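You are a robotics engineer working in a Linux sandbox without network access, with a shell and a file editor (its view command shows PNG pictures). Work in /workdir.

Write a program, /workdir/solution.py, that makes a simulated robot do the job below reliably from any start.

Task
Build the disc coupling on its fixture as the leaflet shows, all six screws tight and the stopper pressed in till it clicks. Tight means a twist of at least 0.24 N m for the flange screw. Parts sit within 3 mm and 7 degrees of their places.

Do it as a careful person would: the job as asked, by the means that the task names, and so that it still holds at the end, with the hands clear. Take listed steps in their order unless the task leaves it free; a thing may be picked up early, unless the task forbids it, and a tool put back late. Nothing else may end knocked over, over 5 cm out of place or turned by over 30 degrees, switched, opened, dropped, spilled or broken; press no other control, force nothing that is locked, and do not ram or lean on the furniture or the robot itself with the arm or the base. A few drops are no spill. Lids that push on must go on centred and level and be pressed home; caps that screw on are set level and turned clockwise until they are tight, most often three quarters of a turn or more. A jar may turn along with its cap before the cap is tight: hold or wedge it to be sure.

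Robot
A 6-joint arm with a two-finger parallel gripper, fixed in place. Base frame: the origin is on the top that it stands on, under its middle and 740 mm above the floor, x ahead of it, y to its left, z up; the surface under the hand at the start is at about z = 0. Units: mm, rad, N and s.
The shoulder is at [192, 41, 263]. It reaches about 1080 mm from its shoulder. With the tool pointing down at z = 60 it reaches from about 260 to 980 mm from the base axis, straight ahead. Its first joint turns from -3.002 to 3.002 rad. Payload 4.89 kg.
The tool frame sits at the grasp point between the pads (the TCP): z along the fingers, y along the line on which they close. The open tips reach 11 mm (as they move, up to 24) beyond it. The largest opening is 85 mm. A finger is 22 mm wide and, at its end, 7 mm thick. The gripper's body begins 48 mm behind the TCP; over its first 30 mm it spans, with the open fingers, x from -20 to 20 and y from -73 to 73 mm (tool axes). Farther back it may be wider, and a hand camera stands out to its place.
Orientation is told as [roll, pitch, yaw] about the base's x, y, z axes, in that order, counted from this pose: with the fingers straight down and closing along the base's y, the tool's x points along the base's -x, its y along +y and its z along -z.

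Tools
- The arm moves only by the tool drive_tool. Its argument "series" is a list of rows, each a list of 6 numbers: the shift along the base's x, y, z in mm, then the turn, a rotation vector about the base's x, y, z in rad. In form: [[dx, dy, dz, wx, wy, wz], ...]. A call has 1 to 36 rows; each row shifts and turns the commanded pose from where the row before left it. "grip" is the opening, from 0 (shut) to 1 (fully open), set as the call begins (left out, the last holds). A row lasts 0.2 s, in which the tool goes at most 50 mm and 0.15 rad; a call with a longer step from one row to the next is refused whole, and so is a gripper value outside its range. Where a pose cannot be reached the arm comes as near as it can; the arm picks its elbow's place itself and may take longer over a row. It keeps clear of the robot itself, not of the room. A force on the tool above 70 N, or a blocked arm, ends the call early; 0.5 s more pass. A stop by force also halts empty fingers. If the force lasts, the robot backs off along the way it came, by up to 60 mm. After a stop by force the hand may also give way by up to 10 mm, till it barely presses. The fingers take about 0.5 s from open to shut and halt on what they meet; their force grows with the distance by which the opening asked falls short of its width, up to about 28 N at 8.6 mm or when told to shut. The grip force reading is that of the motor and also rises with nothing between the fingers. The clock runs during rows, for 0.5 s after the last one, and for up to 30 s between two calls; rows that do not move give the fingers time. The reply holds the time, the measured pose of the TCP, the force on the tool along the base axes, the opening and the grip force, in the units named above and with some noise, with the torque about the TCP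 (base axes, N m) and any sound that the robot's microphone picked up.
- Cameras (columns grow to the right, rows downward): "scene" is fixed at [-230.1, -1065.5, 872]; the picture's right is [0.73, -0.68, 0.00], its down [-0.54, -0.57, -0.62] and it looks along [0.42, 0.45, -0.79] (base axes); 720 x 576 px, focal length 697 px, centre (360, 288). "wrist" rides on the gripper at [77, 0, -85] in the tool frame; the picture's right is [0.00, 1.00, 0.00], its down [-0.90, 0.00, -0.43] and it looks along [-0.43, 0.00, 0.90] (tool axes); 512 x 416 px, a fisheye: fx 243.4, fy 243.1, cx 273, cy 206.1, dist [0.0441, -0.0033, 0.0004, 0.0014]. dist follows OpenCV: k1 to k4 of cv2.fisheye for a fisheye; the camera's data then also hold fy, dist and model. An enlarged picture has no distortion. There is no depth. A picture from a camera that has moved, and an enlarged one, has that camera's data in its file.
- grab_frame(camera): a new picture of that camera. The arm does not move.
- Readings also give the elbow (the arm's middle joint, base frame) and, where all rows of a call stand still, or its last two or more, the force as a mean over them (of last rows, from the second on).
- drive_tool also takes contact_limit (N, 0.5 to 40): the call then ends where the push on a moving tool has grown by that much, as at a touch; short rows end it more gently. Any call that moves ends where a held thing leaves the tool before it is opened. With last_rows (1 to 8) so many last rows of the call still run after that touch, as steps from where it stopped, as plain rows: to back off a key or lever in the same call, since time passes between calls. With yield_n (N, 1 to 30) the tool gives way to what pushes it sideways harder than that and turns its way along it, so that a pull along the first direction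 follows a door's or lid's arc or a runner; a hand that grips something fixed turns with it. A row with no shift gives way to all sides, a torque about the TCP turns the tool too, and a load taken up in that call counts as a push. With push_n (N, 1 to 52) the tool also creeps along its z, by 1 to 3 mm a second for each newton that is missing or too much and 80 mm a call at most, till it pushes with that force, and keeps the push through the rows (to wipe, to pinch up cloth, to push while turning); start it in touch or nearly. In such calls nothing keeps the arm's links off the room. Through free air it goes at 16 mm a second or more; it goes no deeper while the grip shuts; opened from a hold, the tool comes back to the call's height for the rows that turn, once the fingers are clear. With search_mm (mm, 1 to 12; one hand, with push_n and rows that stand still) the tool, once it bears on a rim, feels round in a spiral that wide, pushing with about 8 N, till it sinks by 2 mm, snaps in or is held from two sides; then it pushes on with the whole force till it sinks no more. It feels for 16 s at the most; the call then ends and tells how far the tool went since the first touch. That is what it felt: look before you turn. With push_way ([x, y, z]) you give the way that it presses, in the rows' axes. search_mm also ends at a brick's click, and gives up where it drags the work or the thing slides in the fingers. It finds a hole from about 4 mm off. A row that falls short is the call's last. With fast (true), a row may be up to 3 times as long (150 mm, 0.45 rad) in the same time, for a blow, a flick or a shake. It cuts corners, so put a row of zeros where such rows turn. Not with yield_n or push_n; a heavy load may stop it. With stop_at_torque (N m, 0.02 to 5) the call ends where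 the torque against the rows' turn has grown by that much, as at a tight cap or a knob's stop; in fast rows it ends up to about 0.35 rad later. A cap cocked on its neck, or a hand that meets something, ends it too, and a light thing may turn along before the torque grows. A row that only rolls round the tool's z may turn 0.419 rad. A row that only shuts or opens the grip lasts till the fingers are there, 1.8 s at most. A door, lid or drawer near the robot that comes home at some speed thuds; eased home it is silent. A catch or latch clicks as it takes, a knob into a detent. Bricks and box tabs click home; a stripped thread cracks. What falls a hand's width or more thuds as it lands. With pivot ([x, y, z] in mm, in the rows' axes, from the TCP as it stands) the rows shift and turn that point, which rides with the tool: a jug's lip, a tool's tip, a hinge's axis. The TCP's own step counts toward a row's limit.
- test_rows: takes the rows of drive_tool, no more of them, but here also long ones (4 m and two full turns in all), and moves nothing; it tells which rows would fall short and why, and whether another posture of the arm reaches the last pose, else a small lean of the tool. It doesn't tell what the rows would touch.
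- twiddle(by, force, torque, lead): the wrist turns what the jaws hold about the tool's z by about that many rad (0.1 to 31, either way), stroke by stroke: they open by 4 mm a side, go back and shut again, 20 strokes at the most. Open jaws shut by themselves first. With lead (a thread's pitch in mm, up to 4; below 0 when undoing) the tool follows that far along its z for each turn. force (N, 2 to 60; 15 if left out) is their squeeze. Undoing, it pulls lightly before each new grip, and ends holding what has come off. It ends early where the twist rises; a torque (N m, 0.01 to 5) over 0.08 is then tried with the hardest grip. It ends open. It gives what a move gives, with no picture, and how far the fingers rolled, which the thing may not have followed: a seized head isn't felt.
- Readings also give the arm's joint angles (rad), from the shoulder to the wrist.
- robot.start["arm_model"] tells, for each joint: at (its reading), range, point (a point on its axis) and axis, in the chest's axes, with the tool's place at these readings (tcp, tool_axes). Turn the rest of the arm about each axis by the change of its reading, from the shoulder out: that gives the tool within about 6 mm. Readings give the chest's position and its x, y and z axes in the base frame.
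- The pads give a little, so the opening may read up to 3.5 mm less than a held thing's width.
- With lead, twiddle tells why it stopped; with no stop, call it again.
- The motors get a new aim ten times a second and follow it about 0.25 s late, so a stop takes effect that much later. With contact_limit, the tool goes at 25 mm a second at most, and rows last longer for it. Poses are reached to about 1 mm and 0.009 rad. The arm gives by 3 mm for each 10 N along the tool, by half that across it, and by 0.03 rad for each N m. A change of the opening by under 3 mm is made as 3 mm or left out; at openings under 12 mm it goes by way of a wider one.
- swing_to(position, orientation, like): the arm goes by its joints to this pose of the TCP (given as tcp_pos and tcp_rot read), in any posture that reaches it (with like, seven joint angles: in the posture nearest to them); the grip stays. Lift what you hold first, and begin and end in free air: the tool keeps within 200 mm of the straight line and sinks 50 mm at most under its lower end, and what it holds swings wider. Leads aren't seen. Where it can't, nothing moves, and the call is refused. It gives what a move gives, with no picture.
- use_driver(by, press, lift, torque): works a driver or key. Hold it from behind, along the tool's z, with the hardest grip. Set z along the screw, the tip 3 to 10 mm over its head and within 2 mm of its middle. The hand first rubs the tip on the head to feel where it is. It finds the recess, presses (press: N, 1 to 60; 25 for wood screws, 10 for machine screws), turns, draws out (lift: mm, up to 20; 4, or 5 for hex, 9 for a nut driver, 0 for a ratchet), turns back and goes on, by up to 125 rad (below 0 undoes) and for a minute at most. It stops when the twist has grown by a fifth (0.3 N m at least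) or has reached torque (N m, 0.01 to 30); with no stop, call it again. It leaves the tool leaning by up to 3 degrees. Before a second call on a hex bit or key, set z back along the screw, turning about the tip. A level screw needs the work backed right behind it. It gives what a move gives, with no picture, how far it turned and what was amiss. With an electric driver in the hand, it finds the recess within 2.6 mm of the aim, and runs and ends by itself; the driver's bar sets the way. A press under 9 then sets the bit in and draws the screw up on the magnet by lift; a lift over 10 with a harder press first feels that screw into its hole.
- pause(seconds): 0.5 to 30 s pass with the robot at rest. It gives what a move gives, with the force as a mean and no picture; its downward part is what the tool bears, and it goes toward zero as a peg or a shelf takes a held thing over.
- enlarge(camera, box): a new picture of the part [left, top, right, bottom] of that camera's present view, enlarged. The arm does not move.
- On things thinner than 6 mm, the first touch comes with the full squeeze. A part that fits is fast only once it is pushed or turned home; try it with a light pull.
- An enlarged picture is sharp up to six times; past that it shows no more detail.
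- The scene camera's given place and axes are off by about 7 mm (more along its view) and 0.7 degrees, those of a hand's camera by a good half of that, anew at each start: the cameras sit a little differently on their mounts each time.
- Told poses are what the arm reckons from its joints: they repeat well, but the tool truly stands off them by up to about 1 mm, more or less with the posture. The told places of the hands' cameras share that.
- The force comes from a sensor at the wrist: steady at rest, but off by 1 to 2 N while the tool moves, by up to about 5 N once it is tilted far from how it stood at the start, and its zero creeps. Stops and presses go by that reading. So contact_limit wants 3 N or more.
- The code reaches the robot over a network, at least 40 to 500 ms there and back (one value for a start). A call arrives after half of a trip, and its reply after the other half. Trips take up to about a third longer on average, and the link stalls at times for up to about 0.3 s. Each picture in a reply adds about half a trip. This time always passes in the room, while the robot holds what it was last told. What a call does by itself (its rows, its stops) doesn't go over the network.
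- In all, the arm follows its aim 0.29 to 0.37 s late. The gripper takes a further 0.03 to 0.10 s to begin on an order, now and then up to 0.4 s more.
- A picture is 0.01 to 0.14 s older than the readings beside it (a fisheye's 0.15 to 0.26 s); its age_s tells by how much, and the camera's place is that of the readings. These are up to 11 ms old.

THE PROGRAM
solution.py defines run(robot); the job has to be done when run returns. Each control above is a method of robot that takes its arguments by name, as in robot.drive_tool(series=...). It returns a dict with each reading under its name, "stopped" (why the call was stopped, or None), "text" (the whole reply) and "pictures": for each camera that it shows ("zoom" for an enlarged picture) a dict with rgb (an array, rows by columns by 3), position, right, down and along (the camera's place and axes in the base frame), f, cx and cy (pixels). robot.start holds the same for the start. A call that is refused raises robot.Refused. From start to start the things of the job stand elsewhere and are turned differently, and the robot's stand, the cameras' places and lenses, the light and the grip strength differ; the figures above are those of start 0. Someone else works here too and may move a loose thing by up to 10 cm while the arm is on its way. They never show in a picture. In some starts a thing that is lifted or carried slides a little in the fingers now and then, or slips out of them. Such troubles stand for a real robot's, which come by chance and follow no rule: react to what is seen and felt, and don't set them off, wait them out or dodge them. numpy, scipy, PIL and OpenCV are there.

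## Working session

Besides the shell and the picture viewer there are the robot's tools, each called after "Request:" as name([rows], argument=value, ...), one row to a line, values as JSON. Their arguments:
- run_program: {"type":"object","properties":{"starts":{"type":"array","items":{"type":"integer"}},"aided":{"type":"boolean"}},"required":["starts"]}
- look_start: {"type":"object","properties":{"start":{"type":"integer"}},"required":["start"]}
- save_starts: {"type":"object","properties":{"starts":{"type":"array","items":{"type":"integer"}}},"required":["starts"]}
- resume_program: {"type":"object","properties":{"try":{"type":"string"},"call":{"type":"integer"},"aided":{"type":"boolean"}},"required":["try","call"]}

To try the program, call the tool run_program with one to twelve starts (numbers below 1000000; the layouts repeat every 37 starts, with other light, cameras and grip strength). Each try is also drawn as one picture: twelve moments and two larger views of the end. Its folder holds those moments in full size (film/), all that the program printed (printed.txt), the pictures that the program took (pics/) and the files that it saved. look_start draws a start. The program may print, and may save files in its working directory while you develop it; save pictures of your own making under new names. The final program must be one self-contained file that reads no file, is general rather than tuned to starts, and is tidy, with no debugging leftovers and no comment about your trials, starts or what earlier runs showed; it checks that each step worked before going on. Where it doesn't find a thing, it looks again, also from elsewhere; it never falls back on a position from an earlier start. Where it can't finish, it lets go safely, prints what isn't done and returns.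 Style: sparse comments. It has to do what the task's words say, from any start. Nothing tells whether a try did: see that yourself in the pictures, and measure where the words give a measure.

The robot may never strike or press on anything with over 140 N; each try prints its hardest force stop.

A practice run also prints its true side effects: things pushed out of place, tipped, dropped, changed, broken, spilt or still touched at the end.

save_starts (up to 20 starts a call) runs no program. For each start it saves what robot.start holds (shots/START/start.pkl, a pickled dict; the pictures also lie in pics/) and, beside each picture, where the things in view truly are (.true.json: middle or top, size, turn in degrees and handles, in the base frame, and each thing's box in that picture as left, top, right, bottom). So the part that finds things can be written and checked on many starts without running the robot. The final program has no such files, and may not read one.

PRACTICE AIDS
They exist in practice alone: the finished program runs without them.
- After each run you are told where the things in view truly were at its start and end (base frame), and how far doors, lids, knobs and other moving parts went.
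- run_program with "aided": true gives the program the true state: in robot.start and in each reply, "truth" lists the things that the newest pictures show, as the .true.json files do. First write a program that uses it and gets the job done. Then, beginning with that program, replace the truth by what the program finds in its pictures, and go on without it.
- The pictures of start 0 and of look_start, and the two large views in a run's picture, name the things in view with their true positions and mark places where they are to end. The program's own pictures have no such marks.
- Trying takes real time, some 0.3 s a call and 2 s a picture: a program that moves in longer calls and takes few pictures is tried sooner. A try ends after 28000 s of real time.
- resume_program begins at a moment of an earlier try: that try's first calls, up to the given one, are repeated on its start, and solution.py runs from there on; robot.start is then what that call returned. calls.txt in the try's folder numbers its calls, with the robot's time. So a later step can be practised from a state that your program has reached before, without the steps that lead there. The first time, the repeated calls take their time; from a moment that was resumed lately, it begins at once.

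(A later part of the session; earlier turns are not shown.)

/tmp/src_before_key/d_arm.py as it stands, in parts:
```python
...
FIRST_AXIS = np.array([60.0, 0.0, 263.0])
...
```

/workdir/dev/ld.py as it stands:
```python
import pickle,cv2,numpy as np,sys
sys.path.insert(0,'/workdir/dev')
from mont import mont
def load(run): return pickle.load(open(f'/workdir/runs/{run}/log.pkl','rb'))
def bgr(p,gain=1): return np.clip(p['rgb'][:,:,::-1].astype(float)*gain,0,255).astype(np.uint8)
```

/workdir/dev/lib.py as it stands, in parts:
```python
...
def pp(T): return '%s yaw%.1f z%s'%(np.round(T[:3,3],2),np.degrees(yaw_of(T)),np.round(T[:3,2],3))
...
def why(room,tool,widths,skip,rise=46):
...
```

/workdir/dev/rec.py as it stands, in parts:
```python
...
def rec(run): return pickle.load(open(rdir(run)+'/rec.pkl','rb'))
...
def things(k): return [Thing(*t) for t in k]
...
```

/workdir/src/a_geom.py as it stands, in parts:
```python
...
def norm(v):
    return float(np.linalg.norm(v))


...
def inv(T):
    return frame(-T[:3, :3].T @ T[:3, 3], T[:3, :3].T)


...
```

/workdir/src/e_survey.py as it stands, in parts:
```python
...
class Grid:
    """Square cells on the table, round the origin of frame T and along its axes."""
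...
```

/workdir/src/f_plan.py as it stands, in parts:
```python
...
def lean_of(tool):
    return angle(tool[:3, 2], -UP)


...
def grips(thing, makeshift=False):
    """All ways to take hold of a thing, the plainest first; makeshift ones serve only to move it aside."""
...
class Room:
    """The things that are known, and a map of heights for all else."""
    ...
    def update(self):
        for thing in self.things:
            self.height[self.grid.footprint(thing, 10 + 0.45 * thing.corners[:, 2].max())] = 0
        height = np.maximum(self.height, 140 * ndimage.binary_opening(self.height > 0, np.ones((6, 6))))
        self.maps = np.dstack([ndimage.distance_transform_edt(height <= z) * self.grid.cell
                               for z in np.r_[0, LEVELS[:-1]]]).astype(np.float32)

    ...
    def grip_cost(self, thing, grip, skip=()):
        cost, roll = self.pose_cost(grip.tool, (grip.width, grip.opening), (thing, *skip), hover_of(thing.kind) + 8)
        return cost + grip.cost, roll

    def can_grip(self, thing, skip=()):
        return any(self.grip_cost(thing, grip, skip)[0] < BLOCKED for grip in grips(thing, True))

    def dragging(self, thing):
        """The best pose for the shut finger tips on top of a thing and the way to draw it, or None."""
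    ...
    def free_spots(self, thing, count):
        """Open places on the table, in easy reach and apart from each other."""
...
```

```bash
cd /workdir/dev && sed -n 20,40p lib.py && cat > st.py <<'E'
"""room from a recorded state"""
from rec import *
def load_state(run,n,who=None):
    R=rec(run);S=[r for r in R if r['what']=='state' and r['n']<=n and who in (None,r['who'])][-1]
    H=[r for r in R if r['what']=='heights'][-1]['H'].astype(float);S0=[r for r in R if r['what']=='state' and len(r['things'])>5][0]
    th=things(S0['things']);room=Room(Grid(th[0].T,5.),H,th)
    th[:]=things(S['things']);room.update();return S,room,th
def grips_why(room,t,k=8,skip=()):
    G=[(room.grip_cost(t,g,skip)[0],g) for g in grips(t,True)]
    print(t.kind,pp(inv(room.things[0].T)@t.T),'r%.0f'%norm((t.middle-FIRST_AXIS)[:2]),'n',len(G),'reach',sum(why(room,g.tool,(),())!='reach' for _,g in G))
    for c,g in sorted([x for x in G if why(room,x[1].tool,(),())!='reach'],key=lambda x:x[0])[:k]: print('     %.0f lean %.0f w%.0f/%.0f'%(c,np.degrees(lean_of(g.tool)),g.width,g.opening),why(room,g.tool,(g.width,g.opening),(t,*skip)))
E
cat > t30.py <<'E'
from st import *
for run,n in (('21:0',614),('21:7',702)):
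    S,room,th=load_state(run,n)
    for k,t in enumerate(th):
        if k not in S['built']: print('  ',t.kind,pp(t.T))
    for k,t in enumerate(th):
        if k not in S['built'] and t.kind=='screw': grips_why(room,t);print(room.can_grip(t),room.dragging(t))
E
python3 t30.py; python3 lg.py 21:7 60 101 -g "drag|set_aside|found"; python3 lg.py 21:0 60 90 -g "drag|set_aside|found"
```

```text
def why(room,tool,widths,skip,rise=46):
    f=solve_arm(tool)
    if f is None or not allowed(f[0]) or not reachable(shifted(tool,UP*rise)) or abs(f[0][5])>2.85: return 'reach'
    o={}
    for w in widths:
        P,r=room.robot_cloud(tool,w,f[1]);d={'table':P[:,2]-r,'unknown':room.unknown(P)-r-6}
        for i,t in enumerate(room.things+[room.leaflet]):
            if t not in skip: d['%s%d'%(t.kind,i)]=t.distance(P)-r
        for k,v in d.items():
            if v.min()<0: o[k]='%.1f@%s'%(v.min(),carry(inv(tool),P[v.argmin()]).round())
    return o
   rack [ 361.31 -804.27    0.41] yaw179.7 z[-0.001  0.001  1.   ]
   key [ 337.11 -804.35    5.48] yaw-90.3 z[-0. -0.  1.]
   holder [ 339.99 -939.68    0.29] yaw-0.0 z[-0.  0.  1.]
   stopper [  88.98 -864.65    0.16] yaw0.0 z[0. 0. 1.]
   screw [ 277.71 -953.78    8.59] yaw-163.0 z[-0.935 -0.286  0.209]
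screw [-18.18 303.66   8.77] yaw17.1 z[0.935 0.287 0.209] r978 n 334 reach 9
     220 lean 19 w35/50 {'holder3': '-16.7@[-8. 38. 12.]'}
     223 lean 13 w35/50 {'holder3': '-16.7@[-8. 39. 12.]'}
     224 lean 26 w35/50 {'holder3': '-16.8@[-8. 38. 12.]'}
     226 lean 32 w35/50 {'holder3': '-16.7@[-8. 38. 12.]'}
     226 lean 39 w35/50 {'holder3': '-16.3@[-8. 39. 12.]'}
     373 lean 45 w35/50 {'holder3': '-15.9@[-8. 39. 12.]', 'thin hub5': '-4.2@[  98.   17. -242.]'}
     2471 lean 52 w35/50 {'table': '-13.1@[100. -16. -78.]', 'holder3': '-15.4@[-8. 38. 12.]', 'thick hub4': '-1.9@[  99.   16. -242.]', 'thin hub5': '-28.2@[  99.   16. -242.]', 'disc6': '-10.5@[  99.   16. -242.]', 'screw8': '-10.8@[  99.   16. -242.]', 'screw12': '-16.6@[  99.   16. -242.]', 'bush13': '-8.1@[  99.   16. -242.]', 'bush15': '-8.2@[  99.   16. -242.]', 'bush18': '-2.4@[  99.   16. -242.]', 'screw19': '-18.9@[  99.   16. -242.]'}
     4713 lean 58 w35/50 {'table': '-28.2@[100. -16. -78.]', 'fixture0': '-16.5@[  99.   14. -242.]', 'holder3': '-14.8@[-8. 39. 12.]', 'thick hub4': '-27.3@[  99.   14. -242.]', 'thin hub5': '-53.8@[  99.   14. -242.]', 'disc6': '-39.5@[  99.   14. -242.]', 'screw8': '-13.3@[  99.   14. -242.]', 'screw12': '-41.3@[  99.   14. -242.]', 'bush13': '-31.5@[  99.   14. -242.]', 'bush15': '-34.8@[  99.   14. -242.]', 'bush18': '-13.2@[  99.   14. -242.]', 'screw19': '-32.7@[  99.   14. -242.]'}
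False None
   key [ 808.99 -427.95    5.59] yaw-89.6 z[0.063 0.104 0.993]
   holder [ 908.71 -575.93    0.09] yaw66.1 z[-0.  0.  1.]
   stopper [ 635.79 -620.02    0.15] yaw0.0 z[-0.  0.  1.]
   rack [ 862.81 -436.25    0.25] yaw54.0 z[-0.  0.  1.]
   screw [ 775.26 -417.24    8.2 ] yaw28.3 z[-0.813 -0.44  -0.382]
screw [-44.55  93.67   8.36] yaw163.3 z[ 0.886 -0.262 -0.382] r833 n 312 reach 230
     299 lean 26 w8/17 {'thin hub4': '-1.9@[-20. -51. -42.]', 'rack17': '-8.7@[-0. 15. 24.]'}
     301 lean 26 w8/17 {'thin hub4': '-1.9@[ 20.  51. -42.]', 'rack17': '-8.7@[  0. -15.  24.]'}
     316 lean 26 w8/17 {'key1': '-2.3@[ 20.  22. -12.]', 'rack17': '-9.4@[-4. 15. 24.]'}
     318 lean 26 w8/17 {'key1': '-2.3@[-20. -22. -12.]', 'rack17': '-9.4@[  4. -15.  24.]'}
     318 lean 19 w8/17 {'key1': '-1.7@[ 20.  45. -60.]', 'rack17': '-9.5@[ 4. 15. 24.]'}
     320 lean 19 w8/17 {'key1': '-1.7@[-20. -45. -60.]', 'rack17': '-9.5@[ -4. -15.  24.]'}
     350 lean 13 w8/17 {'key1': '-5.6@[ 20.  45. -60.]', 'rack17': '-10.0@[11. 15. 24.]'}
     352 lean 13 w8/17 {'key1': '-5.6@[-20. -45. -60.]', 'rack17': '-10.0@[-11. -15.  24.]'}
False None
62 found rack 0.97 [859.4 -420 0.3] y44.9
62 found key 0.75 [908.6 -574.3 6] y-23.9 z[0.003 -0.009 1]
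62 found holder 0.85 [908.8 -575.3 0.1] y65.9
62 found thick hub 0.89 [414 -292.4 0.5] y118.0 z[-0.001 0 1] err[-2 -0.4 0.5] tilt0
62 found thin hub 0.94 [606.9 -114.1 0.1] y57.5 err[-1.1 -0.1 0.1] tilt0
62 found disc 0.89 [758.8 -267.5 0.2] y100.1 err[-1.2 -0.5 0.2] tilt0
62 found stopper 0.87 [635.8 -620 0.2] y0.0 err[-1.2 -1 0.2] tilt0
62 found screw 0.96 [535.6 -468.2 8.8] y-176.3 z[-0.976 -0.063 0.209] err[-1 -0.6 -0.2] tilt78
62 found screw 0.95 [823.6 -326 8.7] y71.7 z[0.308 0.928 0.209] err[-1.3 -1 -0.3] tilt78
62 found screw 0.94 [953.9 -407.4 8.6] y-143.6 z[-0.787 -0.58 0.209] err[-0.5 -0.8 -0.4] tilt78
62 found screw 0.94 [562.8 -262.1 8.6] y157.3 z[-0.902 0.378 0.209] err[-0.5 -0.7 -0.4] tilt78
62 found screw 0.92 [915.9 -363 8.5] y-47.4 z[0.662 -0.72 0.209] err[-0.5 -1.1 -0.5] tilt78
62 found screw 0.91 [771.5 -407.9 8.7] y-129.7 z[-0.625 -0.752 0.209] err[-1.4 -0.7 -0.3] tilt78
62 found bush 0.82 [653.7 -458.5 0.1] y0.0 err[-1.3 -0.5 0.1] tilt0
62 found bush 0.81 [594.3 -345.1 0] y0.0 err[-0.7 -0.1 0] tilt0
62 found bush 0.80 [752.4 -529.5 0.1] y-0.0 err[-1.6 -0.5 0.1] tilt0
62 found bush 0.78 [701.4 -716.7 0.1] y-0.0 err[-1.6 -0.7 0.1] tilt0
62 found bush 0.76 [804.1 -555.5 0] y-0.0 err[-1.9 -0.5 0] tilt0
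62 found bush 0.74 [799.9 -720.3 -0.1] y0.0 err[-2.1 1.7 -0.1] tilt0
62 > set_aside <screw [771.5 -407.9 8.7] y-129.7 z[-0.625 -0.752 0.209]>
62 < set_aside False
62 > drag <screw [771.5 -407.9 8.7] y-129.7 z[-0.625 -0.752 0.209]>
#63 t77 go[20 grip=0.00] [772.6 -399.9 77.4] j6 0.89 F[0 0 -0.3] Tz0.0 w0.0
#64 t79 drag[5] [772.1 -400.2 46.7] j6 0.89 F[0 0 0.2] Tz0.0 w0.0
#65 t81 drag[11 cl=3] [772.3 -400.2 41.8] j6 0.89 F[1 1 0.6] Tz0.0 w0.0 STOP 7
#66 t85 drag[14] [772.7 -424.1 41.7] j6 0.87 F[1 2 3.7] Tz0.02 w0.0
#67 t87 rise[5] [772.2 -424.3 45] j6 0.87 F[0 1 -0.4] Tz-0.02 w0.0
#68 t88 rise[2] [772.1 -424.3 81] j6 0.87 F[1 1 -0.4] Tz-0.01 w0.0
#69 t91 go[10 grip=1.00] [790 -407.8 357.8] j6 -0.16 F[0 1 0.2] Tz-0.01 w84.8
75 found screw 0.94 [771.6 -407.7 8.6] y-129.9 z[-0.627 -0.751 0.209] err[-1.3 -0.5 -0.4] tilt78
75 < drag True
75 > set_aside <screw [771.6 -407.7 8.6] y-129.9 z[-0.627 -0.751 0.209]>
75 < set_aside False
75 > drag <screw [771.6 -407.7 8.6] y-129.9 z[-0.627 -0.751 0.209]>
#76 t100 go[10 grip=0.00] [772.1 -400.6 77.6] j6 0.90 F[1 0 -0.2] Tz0.02 w0.0
#77 t102 drag[5] [772.3 -399.5 46.1] j6 0.90 F[1 0 0.1] Tz0.01 w0.0
#78 t104 drag[10 cl=3] [772.2 -399.6 41.1] j6 0.90 F[0 1 1.2] Tz0.01 w0.0 STOP 8
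#79 t108 drag[14] [772.3 -423.8 39.9] j6 0.87 F[0 1 1.7] Tz0.0 w0.0
#80 t110 rise[5] [772.1 -423.7 44.5] j6 0.87 F[1 1 0.2] Tz-0.03 w0.0
#81 t111 rise[2] [772.1 -423.7 80.1] j6 0.87 F[1 0 -0.2] Tz-0.01 w0.0
#82 t114 go[10 grip=1.00] [790.7 -407.5 357.8] j6 -0.16 F[0 1 0.4] Tz-0.02 w85.3
88 found rack 0.97 [864.1 -433.1 0] y52.0
88 found screw 0.94 [778.9 -409.3 8.6] y-150.0 z[-0.847 -0.489 0.209] err[-0.9 -0.6 -0.4] tilt78
88 < drag True
88 > set_aside <screw [778.9 -409.3 8.6] y-150.0 z[-0.847 -0.489 0.209]>
88 < set_aside False
88 > drag <screw [778.9 -409.3 8.6] y-150.0 z[-0.847 -0.489 0.209]>
#89 t123 go[14 grip=0.00] [783.3 -403.1 77.6] j6 1.42 F[1 0 -0.1] Tz0.0 w0.0
#90 t125 drag[5] [783.2 -403.3 46.7] j6 1.42 F[1 0 -0.1] Tz0.01 w0.0
#91 t128 drag[11 cl=3] [783.4 -402.7 40.9] j6 1.42 F[1 1 1.3] Tz0.02 w0.0 STOP 10
#92 t132 drag[14] [771.4 -423.3 40.3] j6 1.39 F[1 1 0.7] Tz-0.02 w0.0
#93 t133 rise[5] [771.2 -423.3 44.2] j6 1.39 F[1 1 -0.1] Tz0.0 w0.0
#94 t135 rise[2] [771 -423.2 80.1] j6 1.39 F[0 1 -0.1] Tz-0.01 w0.0
#95 t138 go[14 grip=1.00] [789.2 -405.9 360.9] j6 -0.16 F[0 1 0.3] Tz-0.02 w85.3
101 found screw 0.85 [775.3 -417.2 8.2] y28.3 z[-0.813 -0.44 -0.382] err[-0.9 -1 -1.1] tilt115
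101 < drag True
101 > set_aside <screw [775.3 -417.2 8.2] y28.3 z[-0.813 -0.44 -0.382]>
101 < set_aside False
101 > drag <screw [775.3 -417.2 8.2] y28.3 z[-0.813 -0.44 -0.382]>
101 < drag False
62 found rack 0.97 [361.6 -805 0.5] y180.0 z[-0.001 0 1]
62 found key 0.72 [338.5 -939.5 6.2] y-89.9 z[0.011 -0.004 1]
62 found holder 0.86 [339.7 -940 0.2] y0.0
62 found thick hub 0.91 [114.6 -492.5 0.4] y34.6 z[-0.001 0 1] err[-0.4 0.5 0.4] tilt0
62 found thin hub 0.92 [322.7 -387.2 0] y104.7 z[0 0.001 1] err[0.7 -0.2 0] tilt0
62 found disc 0.86 [393.3 -613.3 0.1] y61.0 z[0 0.001 1] err[-0.7 -0.3 0.1] tilt0
62 found stopper 0.92 [89 -864.6 0.2] y0.0 err[0 0.4 0.2] tilt0
62 found screw 0.96 [205.1 -823.9 8.6] y-127.8 z[-0.6 -0.772 0.209] err[-0.1 -0.5 -0.4] tilt78
62 found screw 0.95 [221.2 -746.6 8.6] y-8.9 z[0.966 -0.15 0.209] err[-0.1 -0.2 -0.4] tilt78
62 found screw 0.95 [146.4 -690.1 8.7] y-129.6 z[-0.624 -0.753 0.209] err[-0.6 -0.8 -0.3] tilt78
62 found screw 0.93 [277.7 -953.8 8.6] y-163.0 z[-0.935 -0.286 0.209] err[-0.3 0 -0.4] tilt78
62 found screw 0.91 [428.3 -721 8.6] y-113.0 z[-0.383 -0.9 0.209] err[0 -0.3 -0.4] tilt78
62 found screw 0.80 [320.8 -621.7 8.8] y136.8 z[0.695 -0.672 -0.257] err[0.1 -0.2 0.3] tilt105
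62 found bush 0.85 [245 -535.7 0] y0.0 err[0 0.3 0] tilt0
62 found bush 0.84 [247.8 -814.8 0] y-0.0 err[-0.2 0.2 0] tilt0
62 found bush 0.83 [158.7 -764.6 0] y-0.0 err[-0.3 -0.6 0] tilt0
62 found bush 0.81 [272.2 -749.9 0] y0.0 err[0.2 0.1 0] tilt0
62 found bush 0.80 [128 -808.7 0] y0.0 err[0 0.3 0] tilt0
62 found bush 0.64 [426.9 -951.1 0] y-0.0 err[-0.1 -0.1 0] tilt0
62 > set_aside <screw [320.8 -621.7 8.8] y136.8 z[0.695 -0.672 -0.257]>
62 < set_aside False
62 > drag <screw [320.8 -621.7 8.8] y136.8 z[0.695 -0.672 -0.257]>
#63 t102 go[15 grip=0.00] [302.4 -610.9 78.7] j6 0.17 F[0 0 -0.1] Tz0.02 w0.0
#64 t104 drag[5] [302.3 -610.9 47.4] j6 0.17 F[0 0 -0.3] Tz0.0 w0.0
#65 t108 drag[11 cl=3] [302.1 -611 38.9] j6 0.17 F[-1 0 0.5] Tz0.01 w0.0
#66 t110 rise[5] [302.3 -610.9 42.3] j6 0.17 F[0 0 -0.5] Tz0.01 w0.0
#67 t111 rise[2] [302.2 -610.8 78.3] j6 0.17 F[0 0 -0.2] Tz0.0 w0.0
#68 t114 go[9 grip=1.00] [323.9 -639.9 355.1] j6 -0.19 F[-1 0 0.3] Tz-0.01 w85.1
74 found screw 0.85 [321.9 -622.1 8.1] y133.7 z[0.692 -0.688 -0.22] err[0.2 -0.5 -0.7] tilt103
74 < drag True
74 > set_aside <screw [321.9 -622.1 8.1] y133.7 z[0.692 -0.688 -0.22]>
74 < set_aside False
74 > drag <screw [321.9 -622.1 8.1] y133.7 z[0.692 -0.688 -0.22]>
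#75 t126 go[9 grip=0.00] [313.2 -610.7 76.7] j6 -0.33 F[0 0 -0.2] Tz0.01 w0.0
#76 t128 drag[5] [313.1 -611.1 45.9] j6 -0.33 F[0 0 0.1] Tz0.01 w0.0
#77 t131 drag[11 cl=3] [312.9 -611.1 38.9] j6 -0.33 F[-1 0 0.6] Tz0.02 w0.0 STOP 11
#78 t135 drag[14] [325.2 -631.8 37.8] j6 -0.32 F[-1 0 -0.2] Tz-0.01 w0.0
#79 t137 rise[5] [325.2 -631.9 41.7] j6 -0.32 F[0 0 -0.4] Tz0.0 w0.0
#80 t139 rise[2] [325.2 -631.9 78.3] j6 -0.32 F[-1 0 -0.3] Tz0.0 w0.0
#81 t142 go[9 grip=1.00] [325.5 -640 355.1] j6 -0.20 F[-1 1 -0.1] Tz-0.01 w85.1
87 found screw 0.79 [332.4 -638.1 8.6] y-46.0 z[0.679 -0.703 0.209] err[-0.1 -0.3 -0.4] tilt78
87 < drag True
```

```bash
cd /workdir/dev && python3 sm.py 21:27 | cut -c1-330 | tail -n +8; python3 lg.py 21:27 0 1000 -g "key_fit [0-9.]+ \[|> take <key|< take.*hold \[[-0-9. ]+ [0-9.]{4,5}\] y-?[0-9.]+ z\[.*|move_key|!!|> insert <(rack|holder)|found (key|holder|rack)|look\) (holder|rack)|part\) (holder|rack)|> lower .* (36|18)\.[0-9]+$" | grep -v "< take.*hold \[[-0-9. ]* [0-3][0-9]\.[0-9]\]" | cut -c1-170 | head -70
```

```text
#114 bush: lean0 f80 c84 c83 r76 L0.1 r89 r84 
#131 disc: lean0 f89 c92 c90 r87 L0.4 r75 r87 r87 
#149 screw: lean45 f81 c76 c72 r86 L-0.2 r82 r80 r71 
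#167 screw: lean52 f80 c60 c59 c66 c59 c65 c63 c61 c68 r91 L-0.0 r77 r91 r83 
#185 screw: lean32 f80 c82 c77 r91 L0.0 r67 r90 r79 
#203 TIGHT: !!#210 the fingers missed the key LOOK_ABOUT#210 !!#219 there is no room for the fingers at the key t449 
#306 TIGHT: t566 
#365 TIGHT: t684 
#424 putting the key away: t702 
#435 bush: lean10 f86 c81 c79 r88 L0.8 r92 r76 
#452 bush: lean10 f82 c69 c70 c54 c70 c82 r84 L0.5 r78 r87 
#469 bush: lean10 f02 !!#471 the bush is not where it was LOOK_ABOUT#471 lean10 f78 c87 c73 r90 L0.9 r89 r81 
#495 thin hub: lean0 f87 c88 c85 r92 L3.1 c77 r93 L3.5 SEARCH c62 c82 c82 c83 r90 L4.5 SEARCH r82 r85 r85 
#529 screw: lean26 f64 c74 c70 r90 L-0.3 r66 r78 r68 
#547 screw: SET_ASIDE#547 lean0 f62 SET_DOWN#553 L0.2 lean52 f81 c72 c78 r94 L0.2 r79 r83 r76 
#576 screw: SET_ASIDE#576 lean0 f69 SET_DOWN#582 L0.0 lean52 f83 c65 c60 c60 c63 c69 c69 c73 c63 r91 L7.3 c69 c73 c74 c68 r91 L7.1 c73 r91 L7.0 c71 r90 L7.0 INSERT-no#622 SET_DOWN#622 L-0.2 lean39 f84 c81 c78 r89 L0.5 r83 r72 r70 
#645 TIGHT: t1234 
#710 TIGHT: t1355 
#769 TIGHT: t1472 
#827 putting the key away: !!#850 the holder is not where it was LOOK_ABOUT#850 SET_DOWN#988 !!#988 there is no place to put the key down t1716 !!#988 there is no place to put the key down 
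#988 putting the key away: SET_DOWN#989 !!#989 there is no place to put the key down t1716 !!#989 there is no place to put the key down
63 found rack 0.98 [362.6 -805.5 0.4] y180.0 z[-0.001 0 1]
63 found key 0.65 [466.4 -959.5 9.7] y69.1 z[-0.227 0.123 0.966]
63 found holder 0.78 [443.6 -947.7 0.1] y71.4
203 > move_key False
203 > take <key [466.4 -959.5 9.7] y69.1 z[-0.227 0.123 0.966]> <grip lean31 w16/34 c16>
#204 t268 go[32 grip=0.40] [444 -949.5 156.2] j6 -2.47 F[-1 1 0.8] Tz0.11 w34.4
205 key_fit 0.84 [465.6 -959.6 10] y70.6 z[-0.22 0.126 0.967]
#206 t270 take[3] [444.1 -949.3 147] j6 -2.50 F[-1 1 0.9] Tz0.09 w34.4
#207 t273 take[11 cl=5] [444.1 -949.5 101.5] j6 -2.50 F[-1 0 0.9] Tz0.14 w34.4
#208 t274 grip[3 grip=0.00] [441.9 -949.1 101.4] j6 -2.50 F[-4 2 1.1] Tz0.11 w19.9
#209 t276 grip[3 grip=0.40] [442 -949.3 101.4] j6 -2.50 F[-1 1 0.6] Tz0.1 w33.6
#210 t278 rise[3] [444 -949.5 156.4] j6 -2.50 F[-1 1 0.3] Tz0.06 w33.6
210 < take !! the fingers missed the key
210 < move_key !! the fingers missed the key
210 < stroke !! the fingers missed the key
217 > move_key False
217 > take <key [465.6 -959.6 10] y70.6 z[-0.22 0.126 0.967]> <grip lean38 w16/34 c19>
#218 t287 go[8 grip=0.40] [443.8 -949.7 157.1] j6 0.64 F[-1 0 0.8] Tz0.13 w34.0
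219 key_fit 0.96 [446.1 -952 4.7] y71.6 z[0 0.016 1]
219 < take !! there is no room for the fingers at the key
219 < move_key !! there is no room for the fingers at the key
219 < stroke !! there is no room for the fingers at the key
219 > move_key False
219 > take <key [446.1 -952 4.7] y71.6 z[0 0.016 1]> <grip lean53 w16/34 c17>
#220 t295 go[30 grip=0.40] [445.2 -953.6 155.7] j6 -2.67 F[-2 0 1] Tz0.26 w34.0
221 (fit_part) holder 0.73 [2.28 -0.79 0] [0 0 0.011]
222 key_fit 0.96 [446.1 -949.4 5.3] y71.8 z[0.003 0.007 1]
#223 t297 take[3] [445.8 -952.4 142.2] j6 -2.67 F[-1 0 0.7] Tz0.25 w34.0
#224 t300 take[10 cl=5] [445.6 -952.2 101] j6 -2.68 F[-1 0 0.7] Tz0.24 w34.0
#225 t301 grip[3 grip=0.00] [445.6 -952.2 101] j6 -2.68 F[-2 1 0.9] Tz0.24 w16.0
#226 t303 rise[6] [445.5 -952.2 164.7] j6 -2.68 F[-2 0 0.1] Tz0.24 w16.0
226 < take None hold [-77.6 0 56.2] y-179.7 z[0.788 0.002 -0.616]
227 > insert <rack [362.6 -805.5 0.4] y180.0 z[-0.001 0 1]> [338.6 -805.5 5] y60.0 18.30 4.00
#228 t306 go[9] [341.3 -801.1 128.9] j6 -2.51 F[-2 0 0.4] Tz0.31 w16.0
230 (fit_part) rack 0.59 [-0.42 -0.08 0] [0 0 0.002]
#231 t308 insert[2] [336.8 -807.6 129.2] j6 -2.51 F[-1 0 -0.1] Tz0.18 w16.0
231 > lower [338.2 -805.6 5] y60.1 18.30
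#232 t309 lower[3] [337.1 -807.9 123] j6 -2.51 F[-2 0 0.2] Tz0.22 w16.0
#233 t311 lower[13 cl=6] [337 -808.4 118.6] j6 -2.51 F[-2 0 0.9] Tz0.25 w16.0 STOP 6
#234 t312 rise[2] [337.1 -808.2 122.3] j6 -2.51 F[-2 0 -0.2] Tz0.19 w16.0
234 > lower [339 -804.2 5] y60.1 18.30
#235 t313 lower[3] [337.5 -806.9 123.3] j6 -2.51 F[-2 0 -0.2] Tz0.22 w16.0
#236 t315 lower[13 cl=6] [338.1 -806.5 118.7] j6 -2.51 F[-1 0 1.3] Tz0.2 w16.0 STOP 6
#237 t316 rise[2] [338.1 -806.5 121.9] j6 -2.51 F[-1 0 -0.2] Tz0.18 w16.0
237 > lower [337.3 -807.1 5] y60.1 18.30
#238 t317 lower[3] [335.6 -808.9 123.8] j6 -2.51 F[-2 0 0] Tz0.22 w16.0
#239 t321 lower[14 cl=6] [336 -809.5 100.8] j6 -2.52 F[-1 0 4.4] Tz0.16 w16.0
#240 t323 grip[3 grip=0.32] [335.9 -809.7 99.9] j6 -2.52 F[-1 0 1.3] Tz0.18 w26.9
#241 t324 rise[5] [335.7 -809.7 154.8] j6 -2.52 F[-2 0 0.4] Tz0.19 w26.9
242 (fit_part) rack 0.44 [-0.05 0.3 0.02] [0 0 0.002]
243 key_fit 0.96 [337.7 -805.4 5.9] y61.0 z[-0.053 -0.048 0.997]
243 < move_key None
243 > take <key [337.7 -805.4 5.9] y61.0 z[-0.053 -0.048 0.997]> <grip lean4 w16/34 c2>
245 (fit_part) rack 0.94 [0.15 0.05 0.04] [0 0 -0.003]
246 key_fit 0.96 [338.5 -804.9 5.6] y60.9 z[-0.058 -0.049 0.997]
250 < take None hold [0.5 0 94.7] y179.8 z[-0.004 -0.001 -1]
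424 > move_key True
425 > insert <rack [362.3 -805.3 0.5] y180.0 z[-0.001 0 1]> [338.3 -805.2 5] y60.0 18.30 4.00
#426 t692 go[8] [342.9 -798.2 127.6] j6 -2.44 F[-1 0 -0.4] Tz0.0 w15.5
428 (fit_part) rack 0.87 [-0.09 -0.03 0.09] [0 0 0.001]
#429 t694 insert[2] [338.1 -805.2 127.3] j6 -2.44 F[-1 0 -0.8] Tz-0.01 w15.5
429 > lower [338.2 -805.3 5.1] y60.0 18.30
#430 t696 lower[3] [338.2 -805.4 121.3] j6 -2.44 F[-1 0 -0.5] Tz-0.01 w15.5
#431 t699 lower[13 cl=6] [338.6 -805.4 99.7] j6 -2.44 F[-1 0 4.3] Tz-0.01 w15.5
#432 t701 grip[3 grip=0.32] [338.6 -805.4 99.7] j6 -2.44 F[-1 0 0.4] Tz-0.01 w27.3
#433 t702 rise[5] [338.5 -805 152.6] j6 -2.44 F[-1 0 -0.4] Tz-0.03 w27.3
434 (fit_part) rack 0.85 [0.07 -0.03 0.06] [0 0 0]
435 key_fit 0.96 [337.7 -805.3 5.3] y60.2 z[0.047 -0.021 0.999]
435 < move_key None
471 < take !! the bush is not where it was
```

```bash
cd /workdir/dev && python3 lg.py 21:27 826 905 -v "go\[|rise|check_hold|> lower" | cut -c1-150 | head -90
```

```text
< draw_key -0.04
#827 t1472 stroke[14] [279.3 -620.7 186] j6 -2.75 F[0 -1 -0.7] Tz-0.03 w15.5
< stroke True
< persist True
> stow_key holder
> persist  putting the key away
> move_key True
key_fit 0.94
> insert <rack [362.3 -805.8 0.7] y-180.0 z[-0.001 0 1]> [338.3 -757.8 5] y-150.0 18.30 4.00
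#829 t1482 go[10] [344.6 -754 127.6] j6 -1.90 F[0 -1 -0.7] Tz-0.02 w15.5
key_fit 0.94
(fit_part) rack 0.96 [0.15 0.29 0.12] [0 0 0]
#832 t1484 insert[2] [337.6 -757.7 127.3] j6 -1.91 F[0 -1 -0.3] Tz-0.02 w15.5
#833 t1485 lower[3] [337.9 -758.2 121.1] j6 -1.91 F[-1 -1 -0.5] Tz0.0 w15.5
#834 t1488 lower[13 cl=6] [338 -757.7 99.6] j6 -1.91 F[-1 0 3.8] Tz-0.03 w15.5
< lower 0.42
< insert True
#835 t1490 grip[3 grip=0.32] [338 -757.7 99.6] j6 -1.91 F[-1 -1 0.2] Tz-0.02 w27.3
(fit_part) rack 0.95 [0.03 0.09 0.07] [0 0 -0.001]
key_fit 0.95 [338.4 -756.5 5.5] y-149.6 z[0.03 -0.045 0.999]
< move_key None
> move_key True
> take <key [338.4 -756.5 5.5] y-149.6 z[0.03 -0.045 0.999]> <grip lean45 w16/34 c15>
#839 t1506 go[30 grip=0.40] [343.9 -759.5 155.9] j6 0.90 F[1 -1 0.1] Tz0.18 w34.0
(fit_part) rack 0.94 [-0.13 0.07 -0.03] [0 0 0]
key_fit 0.96 [338.1 -756.9 5.5] y-149.7 z[0.03 -0.046 0.998]
#842 t1508 take[3] [343.9 -759.6 142.9] j6 0.90 F[1 -1 0] Tz0.18 w34.0
#843 t1511 take[10 cl=5] [343.9 -759.7 100.7] j6 0.90 F[1 -1 0.4] Tz0.2 w34.0
#844 t1512 grip[3 grip=0.00] [343.9 -759.7 100.5] j6 0.91 F[1 -1 0.4] Tz0.23 w16.0
< take None hold [-70 0 64.5] y179.5 z[0.712 -0.001 -0.702]
key_fit 0.78
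> insert <holder [445.9 -948.5 0.1] y72.0> [445.9 -948.5 5] y82.9 36.50 4.00
#847 t1522 go[36] [446.3 -944.4 165.2] j6 -2.81 F[-2 0 0] Tz0.18 w16.0
#848 t1524 go[3] [446 -944.6 146.3] j6 -2.81 F[-1 0 0] Tz0.21 w16.0
key_fit 0.77
(fit_part) holder 0.00 [0 0 0] [0 0 -0.1]
< insert !! the holder is not where it was
< move_key !! the holder is not where it was
> look_about [445.9 -948.51 20.89]
#851 t1529 go[22] [375.4 -854.8 384.6] j6 -0.15 F[-1 0 -0.2] Tz0.04 w16.0
(take_stock) rack 0.98 [0.18 -0.02 -0.09] [0.001 0.001 0]
(take_stock) stopper 0.96 [0.16 0.18 0] [0 0 0] err[0.4 -0.2 0.2] tilt0
found holder 0.61 [446.9 -948.9 0] y71.1
< look_about None
> move_key True
key_fit 0.69
> insert <rack [362.4 -805.4 0.8] y180.0 z[-0.001 0 1]> [338.3 -757.3 5] y180.0 18.30 4.00
#859 t1542 go[22] [334.3 -757.6 123.7] j6 1.27 F[1 0 0.2] Tz0.21 w16.0
key_fit 0.71
(fit_part) rack 0.83 [0.15 -0.24 0] [0 0 0.003]
#862 t1544 insert[2] [342.3 -757.4 124.1] j6 1.29 F[2 0 0] Tz0.19 w16.0
#863 t1545 lower[3] [342.1 -757.3 118.9] j6 1.29 F[2 0 0.3] Tz0.15 w16.0
#864 t1547 lower[13 cl=6] [342.1 -757.8 114.5] j6 1.28 F[2 0 2] Tz0.13 w16.0 STOP 6
< lower 17.97
#866 t1549 lower[3] [340.2 -757.7 118.8] j6 1.29 F[1 0 -0.1] Tz0.12 w16.0
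#867 t1551 lower[13 cl=6] [339.9 -757.9 114.5] j6 1.29 F[1 0 1.9] Tz0.12 w16.0 STOP 6
< lower 17.97
#869 t1553 lower[3] [343.2 -757.2 118.2] j6 1.30 F[1 0 0] Tz0.17 w16.0
#870 t1555 lower[13 cl=6] [343.1 -757.6 114.3] j6 1.30 F[2 0 2.2] Tz0.17 w16.0 STOP 6
< lower 17.77
#872 t1557 lower[3] [341.5 -758.4 118.9] j6 1.30 F[2 0 0] Tz0.14 w16.0
#873 t1559 lower[13 cl=6] [341.8 -759.1 114.6] j6 1.29 F[1 0 1.3] Tz0.12 w16.0 STOP 6
< lower 18.07
#875 t1562 lower[3] [342.2 -755.8 118.4] j6 1.29 F[1 0 -0.1] Tz0.21 w16.0
#876 t1563 lower[13 cl=6] [342.1 -755.6 114.3] j6 1.29 F[2 0 2.3] Tz0.15 w16.0 STOP 5
< lower 17.77
#878 t1566 lower[3] [338.8 -757.3 118.9] j6 1.29 F[1 0 -0.3] Tz0.16 w16.0
#879 t1567 lower[13 cl=6] [338.7 -757.5 114.6] j6 1.29 F[1 0 1.6] Tz0.15 w16.0 STOP 5
< lower 18.07
#881 t1570 lower[3] [345.4 -757.1 119] j6 1.30 F[1 0 0] Tz0.16 w16.0
#882 t1571 lower[13 cl=6] [345.6 -757.2 114.7] j6 1.30 F[2 0 2] Tz0.14 w16.0 STOP 5
< lower 18.17
#884 t1575 go[7] [334.6 -756.8 124.5] j6 1.26 F[1 0 0.3] Tz0.18 w16.0
key_fit 0.67
(fit_part) rack 0.93 [0.06 0.27 0] [0 0 -0.002]
#887 t1577 insert[2] [342.9 -757.2 124.8] j6 1.26 F[1 0 0.4] Tz0.15 w16.0
#888 t1578 lower[3] [342.9 -757 117.4] j6 1.26 F[1 0 0.2] Tz0.18 w16.0
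#889 t1580 lower[13 cl=6] [342.7 -757.2 112.5] j6 1.25 F[2 0 1.7] Tz0.13 w16.0 STOP 6
< lower 17.45
#891 t1582 lower[3] [341.2 -756.8 117.8] j6 1.25 F[1 0 -0.1] Tz0.11 w16.0
#892 t1584 lower[14 cl=6] [341.2 -757.3 112.4] j6 1.25 F[1 -1 1.3] Tz0.17 w16.0 STOP 6
< lower 17.35
#894 t1586 lower[3] [344.9 -757 117.6] j6 1.25 F[1 0 -0.3] Tz0.15 w16.0
#895 t1588 lower[13 cl=6] [344.9 -757.5 112.7] j6 1.25 F[1 0 1.9] Tz0.15 w16.0 STOP 6
< lower 17.65
#897 t1590 lower[3] [342.8 -758.4 117.5] j6 1.25 F[1 0 -0.2] Tz0.13 w16.0
#898 t1592 lower[13 cl=6] [342.8 -758.6 112.7] j6 1.24 F[1 0 1.7] Tz0.1 w16.0 STOP 6
< lower 17.65
#900 t1595 lower[3] [343.7 -755.8 117.1] j6 1.27 F[1 0 -0.3] Tz0.14 w16.0
#901 t1596 lower[13 cl=6] [343.5 -755.9 112.7] j6 1.26 F[2 0 2.5] Tz0.22 w16.0 STOP 6
```

```bash
cd /workdir/dev && python3 lg.py 21:27 845 990 -g "check_hold (True|False)" | cut -c1-110; python3 rec.py 21:27 h400 c3 846 849 850r 860 885 228 2>&1 | tail -1; python3 rec.py 21:27 h400 c3 846 849 850r 860 885 229
```

```text
846 < check_hold True hold [-70.7 -0.7 63.5] y-179.8 z[0.713 0.006 -0.701]
849 < check_hold True hold [-70.7 -0.3 63.5] y-179.7 z[0.713 0.004 -0.701]
858 < check_hold True hold [-86.3 -0.6 28.3] y179.2 z[0.935 0.006 -0.354]
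860 < check_hold True hold [-85.8 2 32] y-178.8 z[0.922 -0.019 -0.388]
885 < check_hold True hold [-86.4 3.5 25.6] y-179.3 z[0.943 -0.037 -0.332]
910 < check_hold True hold [-86.4 3.7 25.6] y-179.1 z[0.943 -0.038 -0.331]
935 < check_hold True hold [-86.5 3.5 25.6] y-178.2 z[0.944 -0.034 -0.33]
959 < check_hold True hold [-86.3 3.9 19.3] y-176.7 z[0.96 -0.041 -0.278]
961 < check_hold True hold [-86.4 4.2 19.1] y-176.4 z[0.96 -0.043 -0.276]
986 < check_hold True hold [-85.2 3.6 5.5] y-177.3 z[0.987 -0.035 -0.159]
988 < check_hold True hold [-85.3 3.8 5.7] y-177.6 z[0.987 -0.037 -0.16]
989 < check_hold True hold [-85.2 2.9 5.4] y-177.1 z[0.987 -0.028 -0.157]
ValueError: 228 is not in list
```

View /workdir/v/o.png

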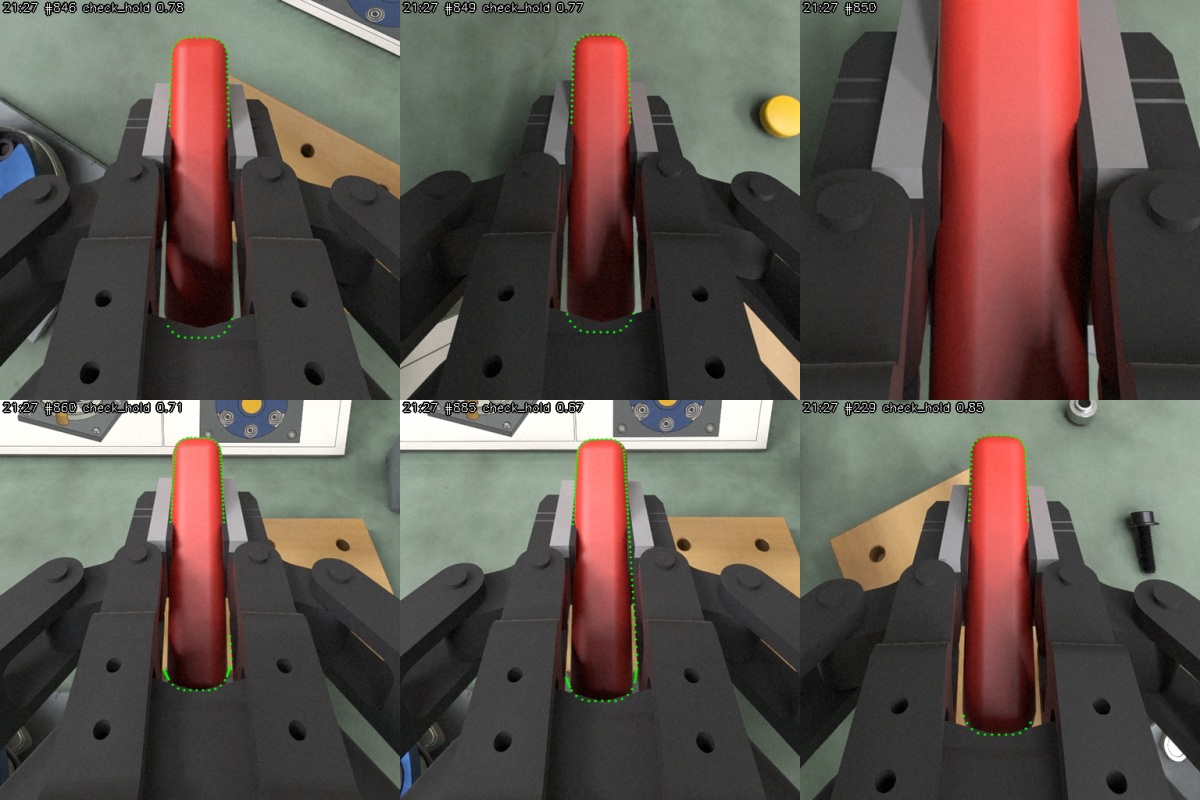

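```bash
cd /workdir/dev && python3 lg.py 21:29 0 1000 -g "found (key|holder|rack)|key_fit [0-9.]+ \[|> take <key|> insert <(rack|holder)|part\) (holder|rack)" | grep -v "^#" | cut -c1-150; grep -o '"name": "[a-z ]*key[a-z ]*"[^}]*' ../shots/29/pics/000_scene.true.json | cut -c1-200; python3 - <<'E'
import json
for t in json.load(open('/workdir/shots/29/pics/000_scene.true.json'))['things']:
    if 'key' in t['name'] or 'block' in t['name']: print(t)
E
cat > t31.py <<'E'
from st import *
S,room,th=load_state('21:27',987)
key=th[S['held']];print(pp(S['hold']),room.free_spots(key,3),key.shape.radius)
E
python3 t31.py
```

```text
62 found rack 0.98 [278.6 789.1 0.4] y135.0 z[0.001 0 1]
62 found key 0.81 [392.6 891.2 6] y25.5 z[0.01 -0.055 0.998]
62 found holder 0.87 [393.6 885.6 0.1] y26.0
225 > take <key [392.6 891.2 6] y25.5 z[0.01 -0.055 0.998]> <grip lean14 w16/34 c6>
227 (fit_part) holder 0.91 [-0.49 0.32 0.11] [0 0 0.002]
228 key_fit 0.97 [393.6 885.3 5.3] y26.1 z[-0.001 0.008 1]
233 > insert <rack [278.6 789.1 0.4] y135.0 z[0.001 0 1]> [261.6 738.2 5] y30.0 18.30 4.00
236 (fit_part) rack 0.98 [-0.53 0.43 -0.07] [0 0 -0.001]
242 (fit_part) rack 0.98 [0.34 -0.21 0.12] [0 0 -0.001]
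243 key_fit 0.97 [261.1 738.5 5.4] y29.8 z[-0.004 0.003 1]
243 > take <key [261.1 738.5 5.4] y29.8 z[-0.004 0.003 1]> <grip lean0 w16/34 c1>
245 (fit_part) rack 0.98 [0.01 0.11 0.03] [0 0 0.001]
246 key_fit 0.97 [261.2 738.6 5.4] y29.7 z[-0.006 0.004 1]
425 > insert <rack [278.4 789.4 0.5] y134.9 z[0 -0.001 1]> [295.4 772.4 5] y90.0 18.30 4.00
428 (fit_part) rack 0.98 [-0.44 -0.12 -0.03] [0 0 0.001]
434 (fit_part) rack 0.98 [0.26 -0.17 -0.03] [0 0 -0.001]
435 key_fit 0.97 [295.2 772.2 5] y90.1 z[-0.007 0.089 0.996]
579 > take <key [295.2 772.2 5] y90.1 z[-0.007 0.089 0.996]> <grip lean5 w16/34 c1>
581 (fit_part) rack 0.93 [0.07 0.28 -0.03] [0 0 0]
582 key_fit 0.95 [296.3 771.3 5.4] y85.5 z[-0.062 0.094 0.994]
763 > insert <rack [278.3 789.4 0.4] y134.9 z[0 -0.001 1]> [295.3 772.4 5] y90.0 18.30 4.00
766 (fit_part) rack 0.98 [0.23 -0.46 0.04] [0 0 0.001]
772 (fit_part) rack 0.96 [0.02 -0.03 0.04] [0 0 0]
773 key_fit 0.97 [296.1 771.2 5.8] y89.8 z[-0.058 0.095 0.994]
773 > take <key [296.1 771.2 5.8] y89.8 z[-0.058 0.095 0.994]> <grip lean8 w16/34 c4>
775 (fit_part) rack 0.98 [0.11 -0.09 -0.05] [0 0 0]
776 key_fit 0.94 [296.2 771 5.5] y89.7 z[-0.057 0.096 0.994]
781 > insert <holder [393.1 885.9 0.2] y26.1> [393.1 885.9 5] y39.2 36.50 4.00
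784 (fit_part) holder 0.90 [-0.04 -0.14 -0.03] [0 0 0]
790 (fit_part) holder 0.88 [-0.19 0.08 -0.01] [0 0 0]
791 key_fit 0.97 [392.6 885.1 5.6] y39.5 z[0.021 0.058 0.998]
[-85.16   3.63   5.55] yaw-177.3 z[ 0.987 -0.035 -0.159] [array([  30.344, -740.257,    0.052]), array([  30.387, -660.257,    0.042]), array([  30.43 , -580.257,    0.032])] 65.61307034425381
```

```bash
cd /workdir/dev && python3 lg.py 21:13 497 546 -g "take|found|fit_part|grip\[" | cut -c1-190 | grep -v take_stock | head -40; python3 rec.py 21:13 h400 c4 500 514 528 542
```

```text
498 > take <screw [296.1 -659.7 15.4] y-137.9 z[-0.628 -0.599 0.497]> <grip lean58 w18/32 c16>
#499 t971 go[25 grip=0.38] [283.8 -671.5 66.8] j6 0.45 F[2 -1 3.5] Tz0.21 w32.5
500 (fit_part) screw 0.54 [-3.88 -4.83 0.06] [0.02 -0.022 0.049] err[-3.9 -3.3 3.9] tilt78
#501 t974 take[3] [281.3 -676.9 55.5] j6 0.41 F[2 -1 4] Tz0.24 w32.5
#502 t976 take[7 cl=5] [280.5 -677.1 28.7] j6 0.41 F[2 -1 3.9] Tz0.19 w32.5
#503 t978 grip[3 grip=0.00] [280.5 -677.1 28.7] j6 0.41 F[2 -1 3.6] Tz0.22 w13.3
#504 t979 grip[3 grip=0.38] [280.5 -677.1 28.7] j6 0.41 F[2 -1 3.6] Tz0.19 w31.9
#505 t981 rise[2] [280.4 -676.5 66.8] j6 0.41 F[2 -1 3] Tz0.23 w31.9
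505 < take !! the fingers missed the screw
512 > take <screw [292.3 -664.5 15.5] y-135.1 z[-0.609 -0.639 0.47]> <grip lean39 w18/32 c9>
#513 t992 go[12 grip=0.38] [283.5 -673.5 69.9] j6 0.62 F[2 0 1.9] Tz0.1 w31.6
514 (fit_part) screw 0.54 [1.32 1.75 -0.12] [0.022 -0.021 0] err[-2.5 -1.5 4.1] tilt78
#515 t994 take[3] [284.1 -672.4 55.2] j6 0.62 F[2 0 2.3] Tz0.07 w31.6
#516 t996 take[6 cl=5] [285.3 -672.3 32.2] j6 0.62 F[2 0 2.3] Tz0.09 w31.6
#517 t998 grip[3 grip=0.00] [285.2 -672.3 32.6] j6 0.62 F[2 0 3.2] Tz0.09 w13.3
#518 t1000 grip[3 grip=0.38] [285.1 -672.2 32.4] j6 0.62 F[1 0 2.3] Tz0.09 w31.9
#519 t1001 rise[2] [285 -672.6 70.5] j6 0.62 F[2 0 1.7] Tz0.1 w31.9
519 < take !! the fingers missed the screw
526 > take <screw [293.6 -662.7 15.3] y-135.1 z[-0.618 -0.649 0.444]> <grip lean32 w18/32 c10>
#527 t1014 go[18 grip=0.38] [285.6 -670.8 71.4] j6 -2.46 F[1 0 1.9] Tz0.03 w31.6
528 (fit_part) screw 0.46 [-3.62 -4.34 -0.09] [-0.013 0.013 -0.349] err[-4.4 -8.3 3.8] tilt78
#529 t1016 take[5] [279.1 -672.1 55.4] j6 -2.14 F[2 0 1] Tz0.03 w31.6
#530 t1019 take[6 cl=5] [279.2 -672.3 32.9] j6 -2.14 F[1 0 1.2] Tz0.02 w31.6
#531 t1020 grip[3 grip=0.00] [279.6 -672.1 32.6] j6 -2.15 F[1 0 1.4] Tz-0.02 w0.0
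#532 t1022 grip[3 grip=0.38] [279.6 -672.1 32.7] j6 -2.15 F[1 0 1.2] Tz-0.01 w31.9
#533 t1024 rise[2] [279.9 -672.3 70.9] j6 -2.15 F[2 0 1] Tz0.03 w31.9
533 < take !! the fingers missed the screw
540 found screw 0.90 [309.1 -645.4 8.6] y-54.2 z[0.573 -0.793 0.209] err[0.6 0.3 -0.4] tilt78
540 > take <screw [159.5 -510.8 8.7] y94.3 z[-0.074 0.975 0.209]> <grip lean26 w18/32 c7>
#541 t1036 go[11 grip=0.38] [159 -502 66.3] j6 -0.17 F[-1 0 -1.6] Tz0.08 w31.9
542 (fit_part) screw 0.80 [-0.25 -0.37 -0.03] [0 0 0.014] err[0.1 0.4 -0.4] tilt78
#543 t1038 take[3] [158.1 -502.4 47.2] j6 -0.18 F[-2 0 -1.9] Tz0.13 w31.9
#544 t1040 take[5 cl=5] [158.7 -502.7 27.7] j6 -0.18 F[-2 -1 -2] Tz0.14 w31.9
#545 t1042 grip[3 grip=0.00] [158.7 -502.7 27.7] j6 -0.18 F[-2 -1 -2] Tz0.13 w17.7
#546 t1044 rise[5] [158.8 -502.4 74.1] j6 -0.18 F[-1 0 -3.1] Tz0.09 w17.7
546 < take None hold [0.7 0 20.9] y-0.1 z[0.788 -0.003 -0.615]
```

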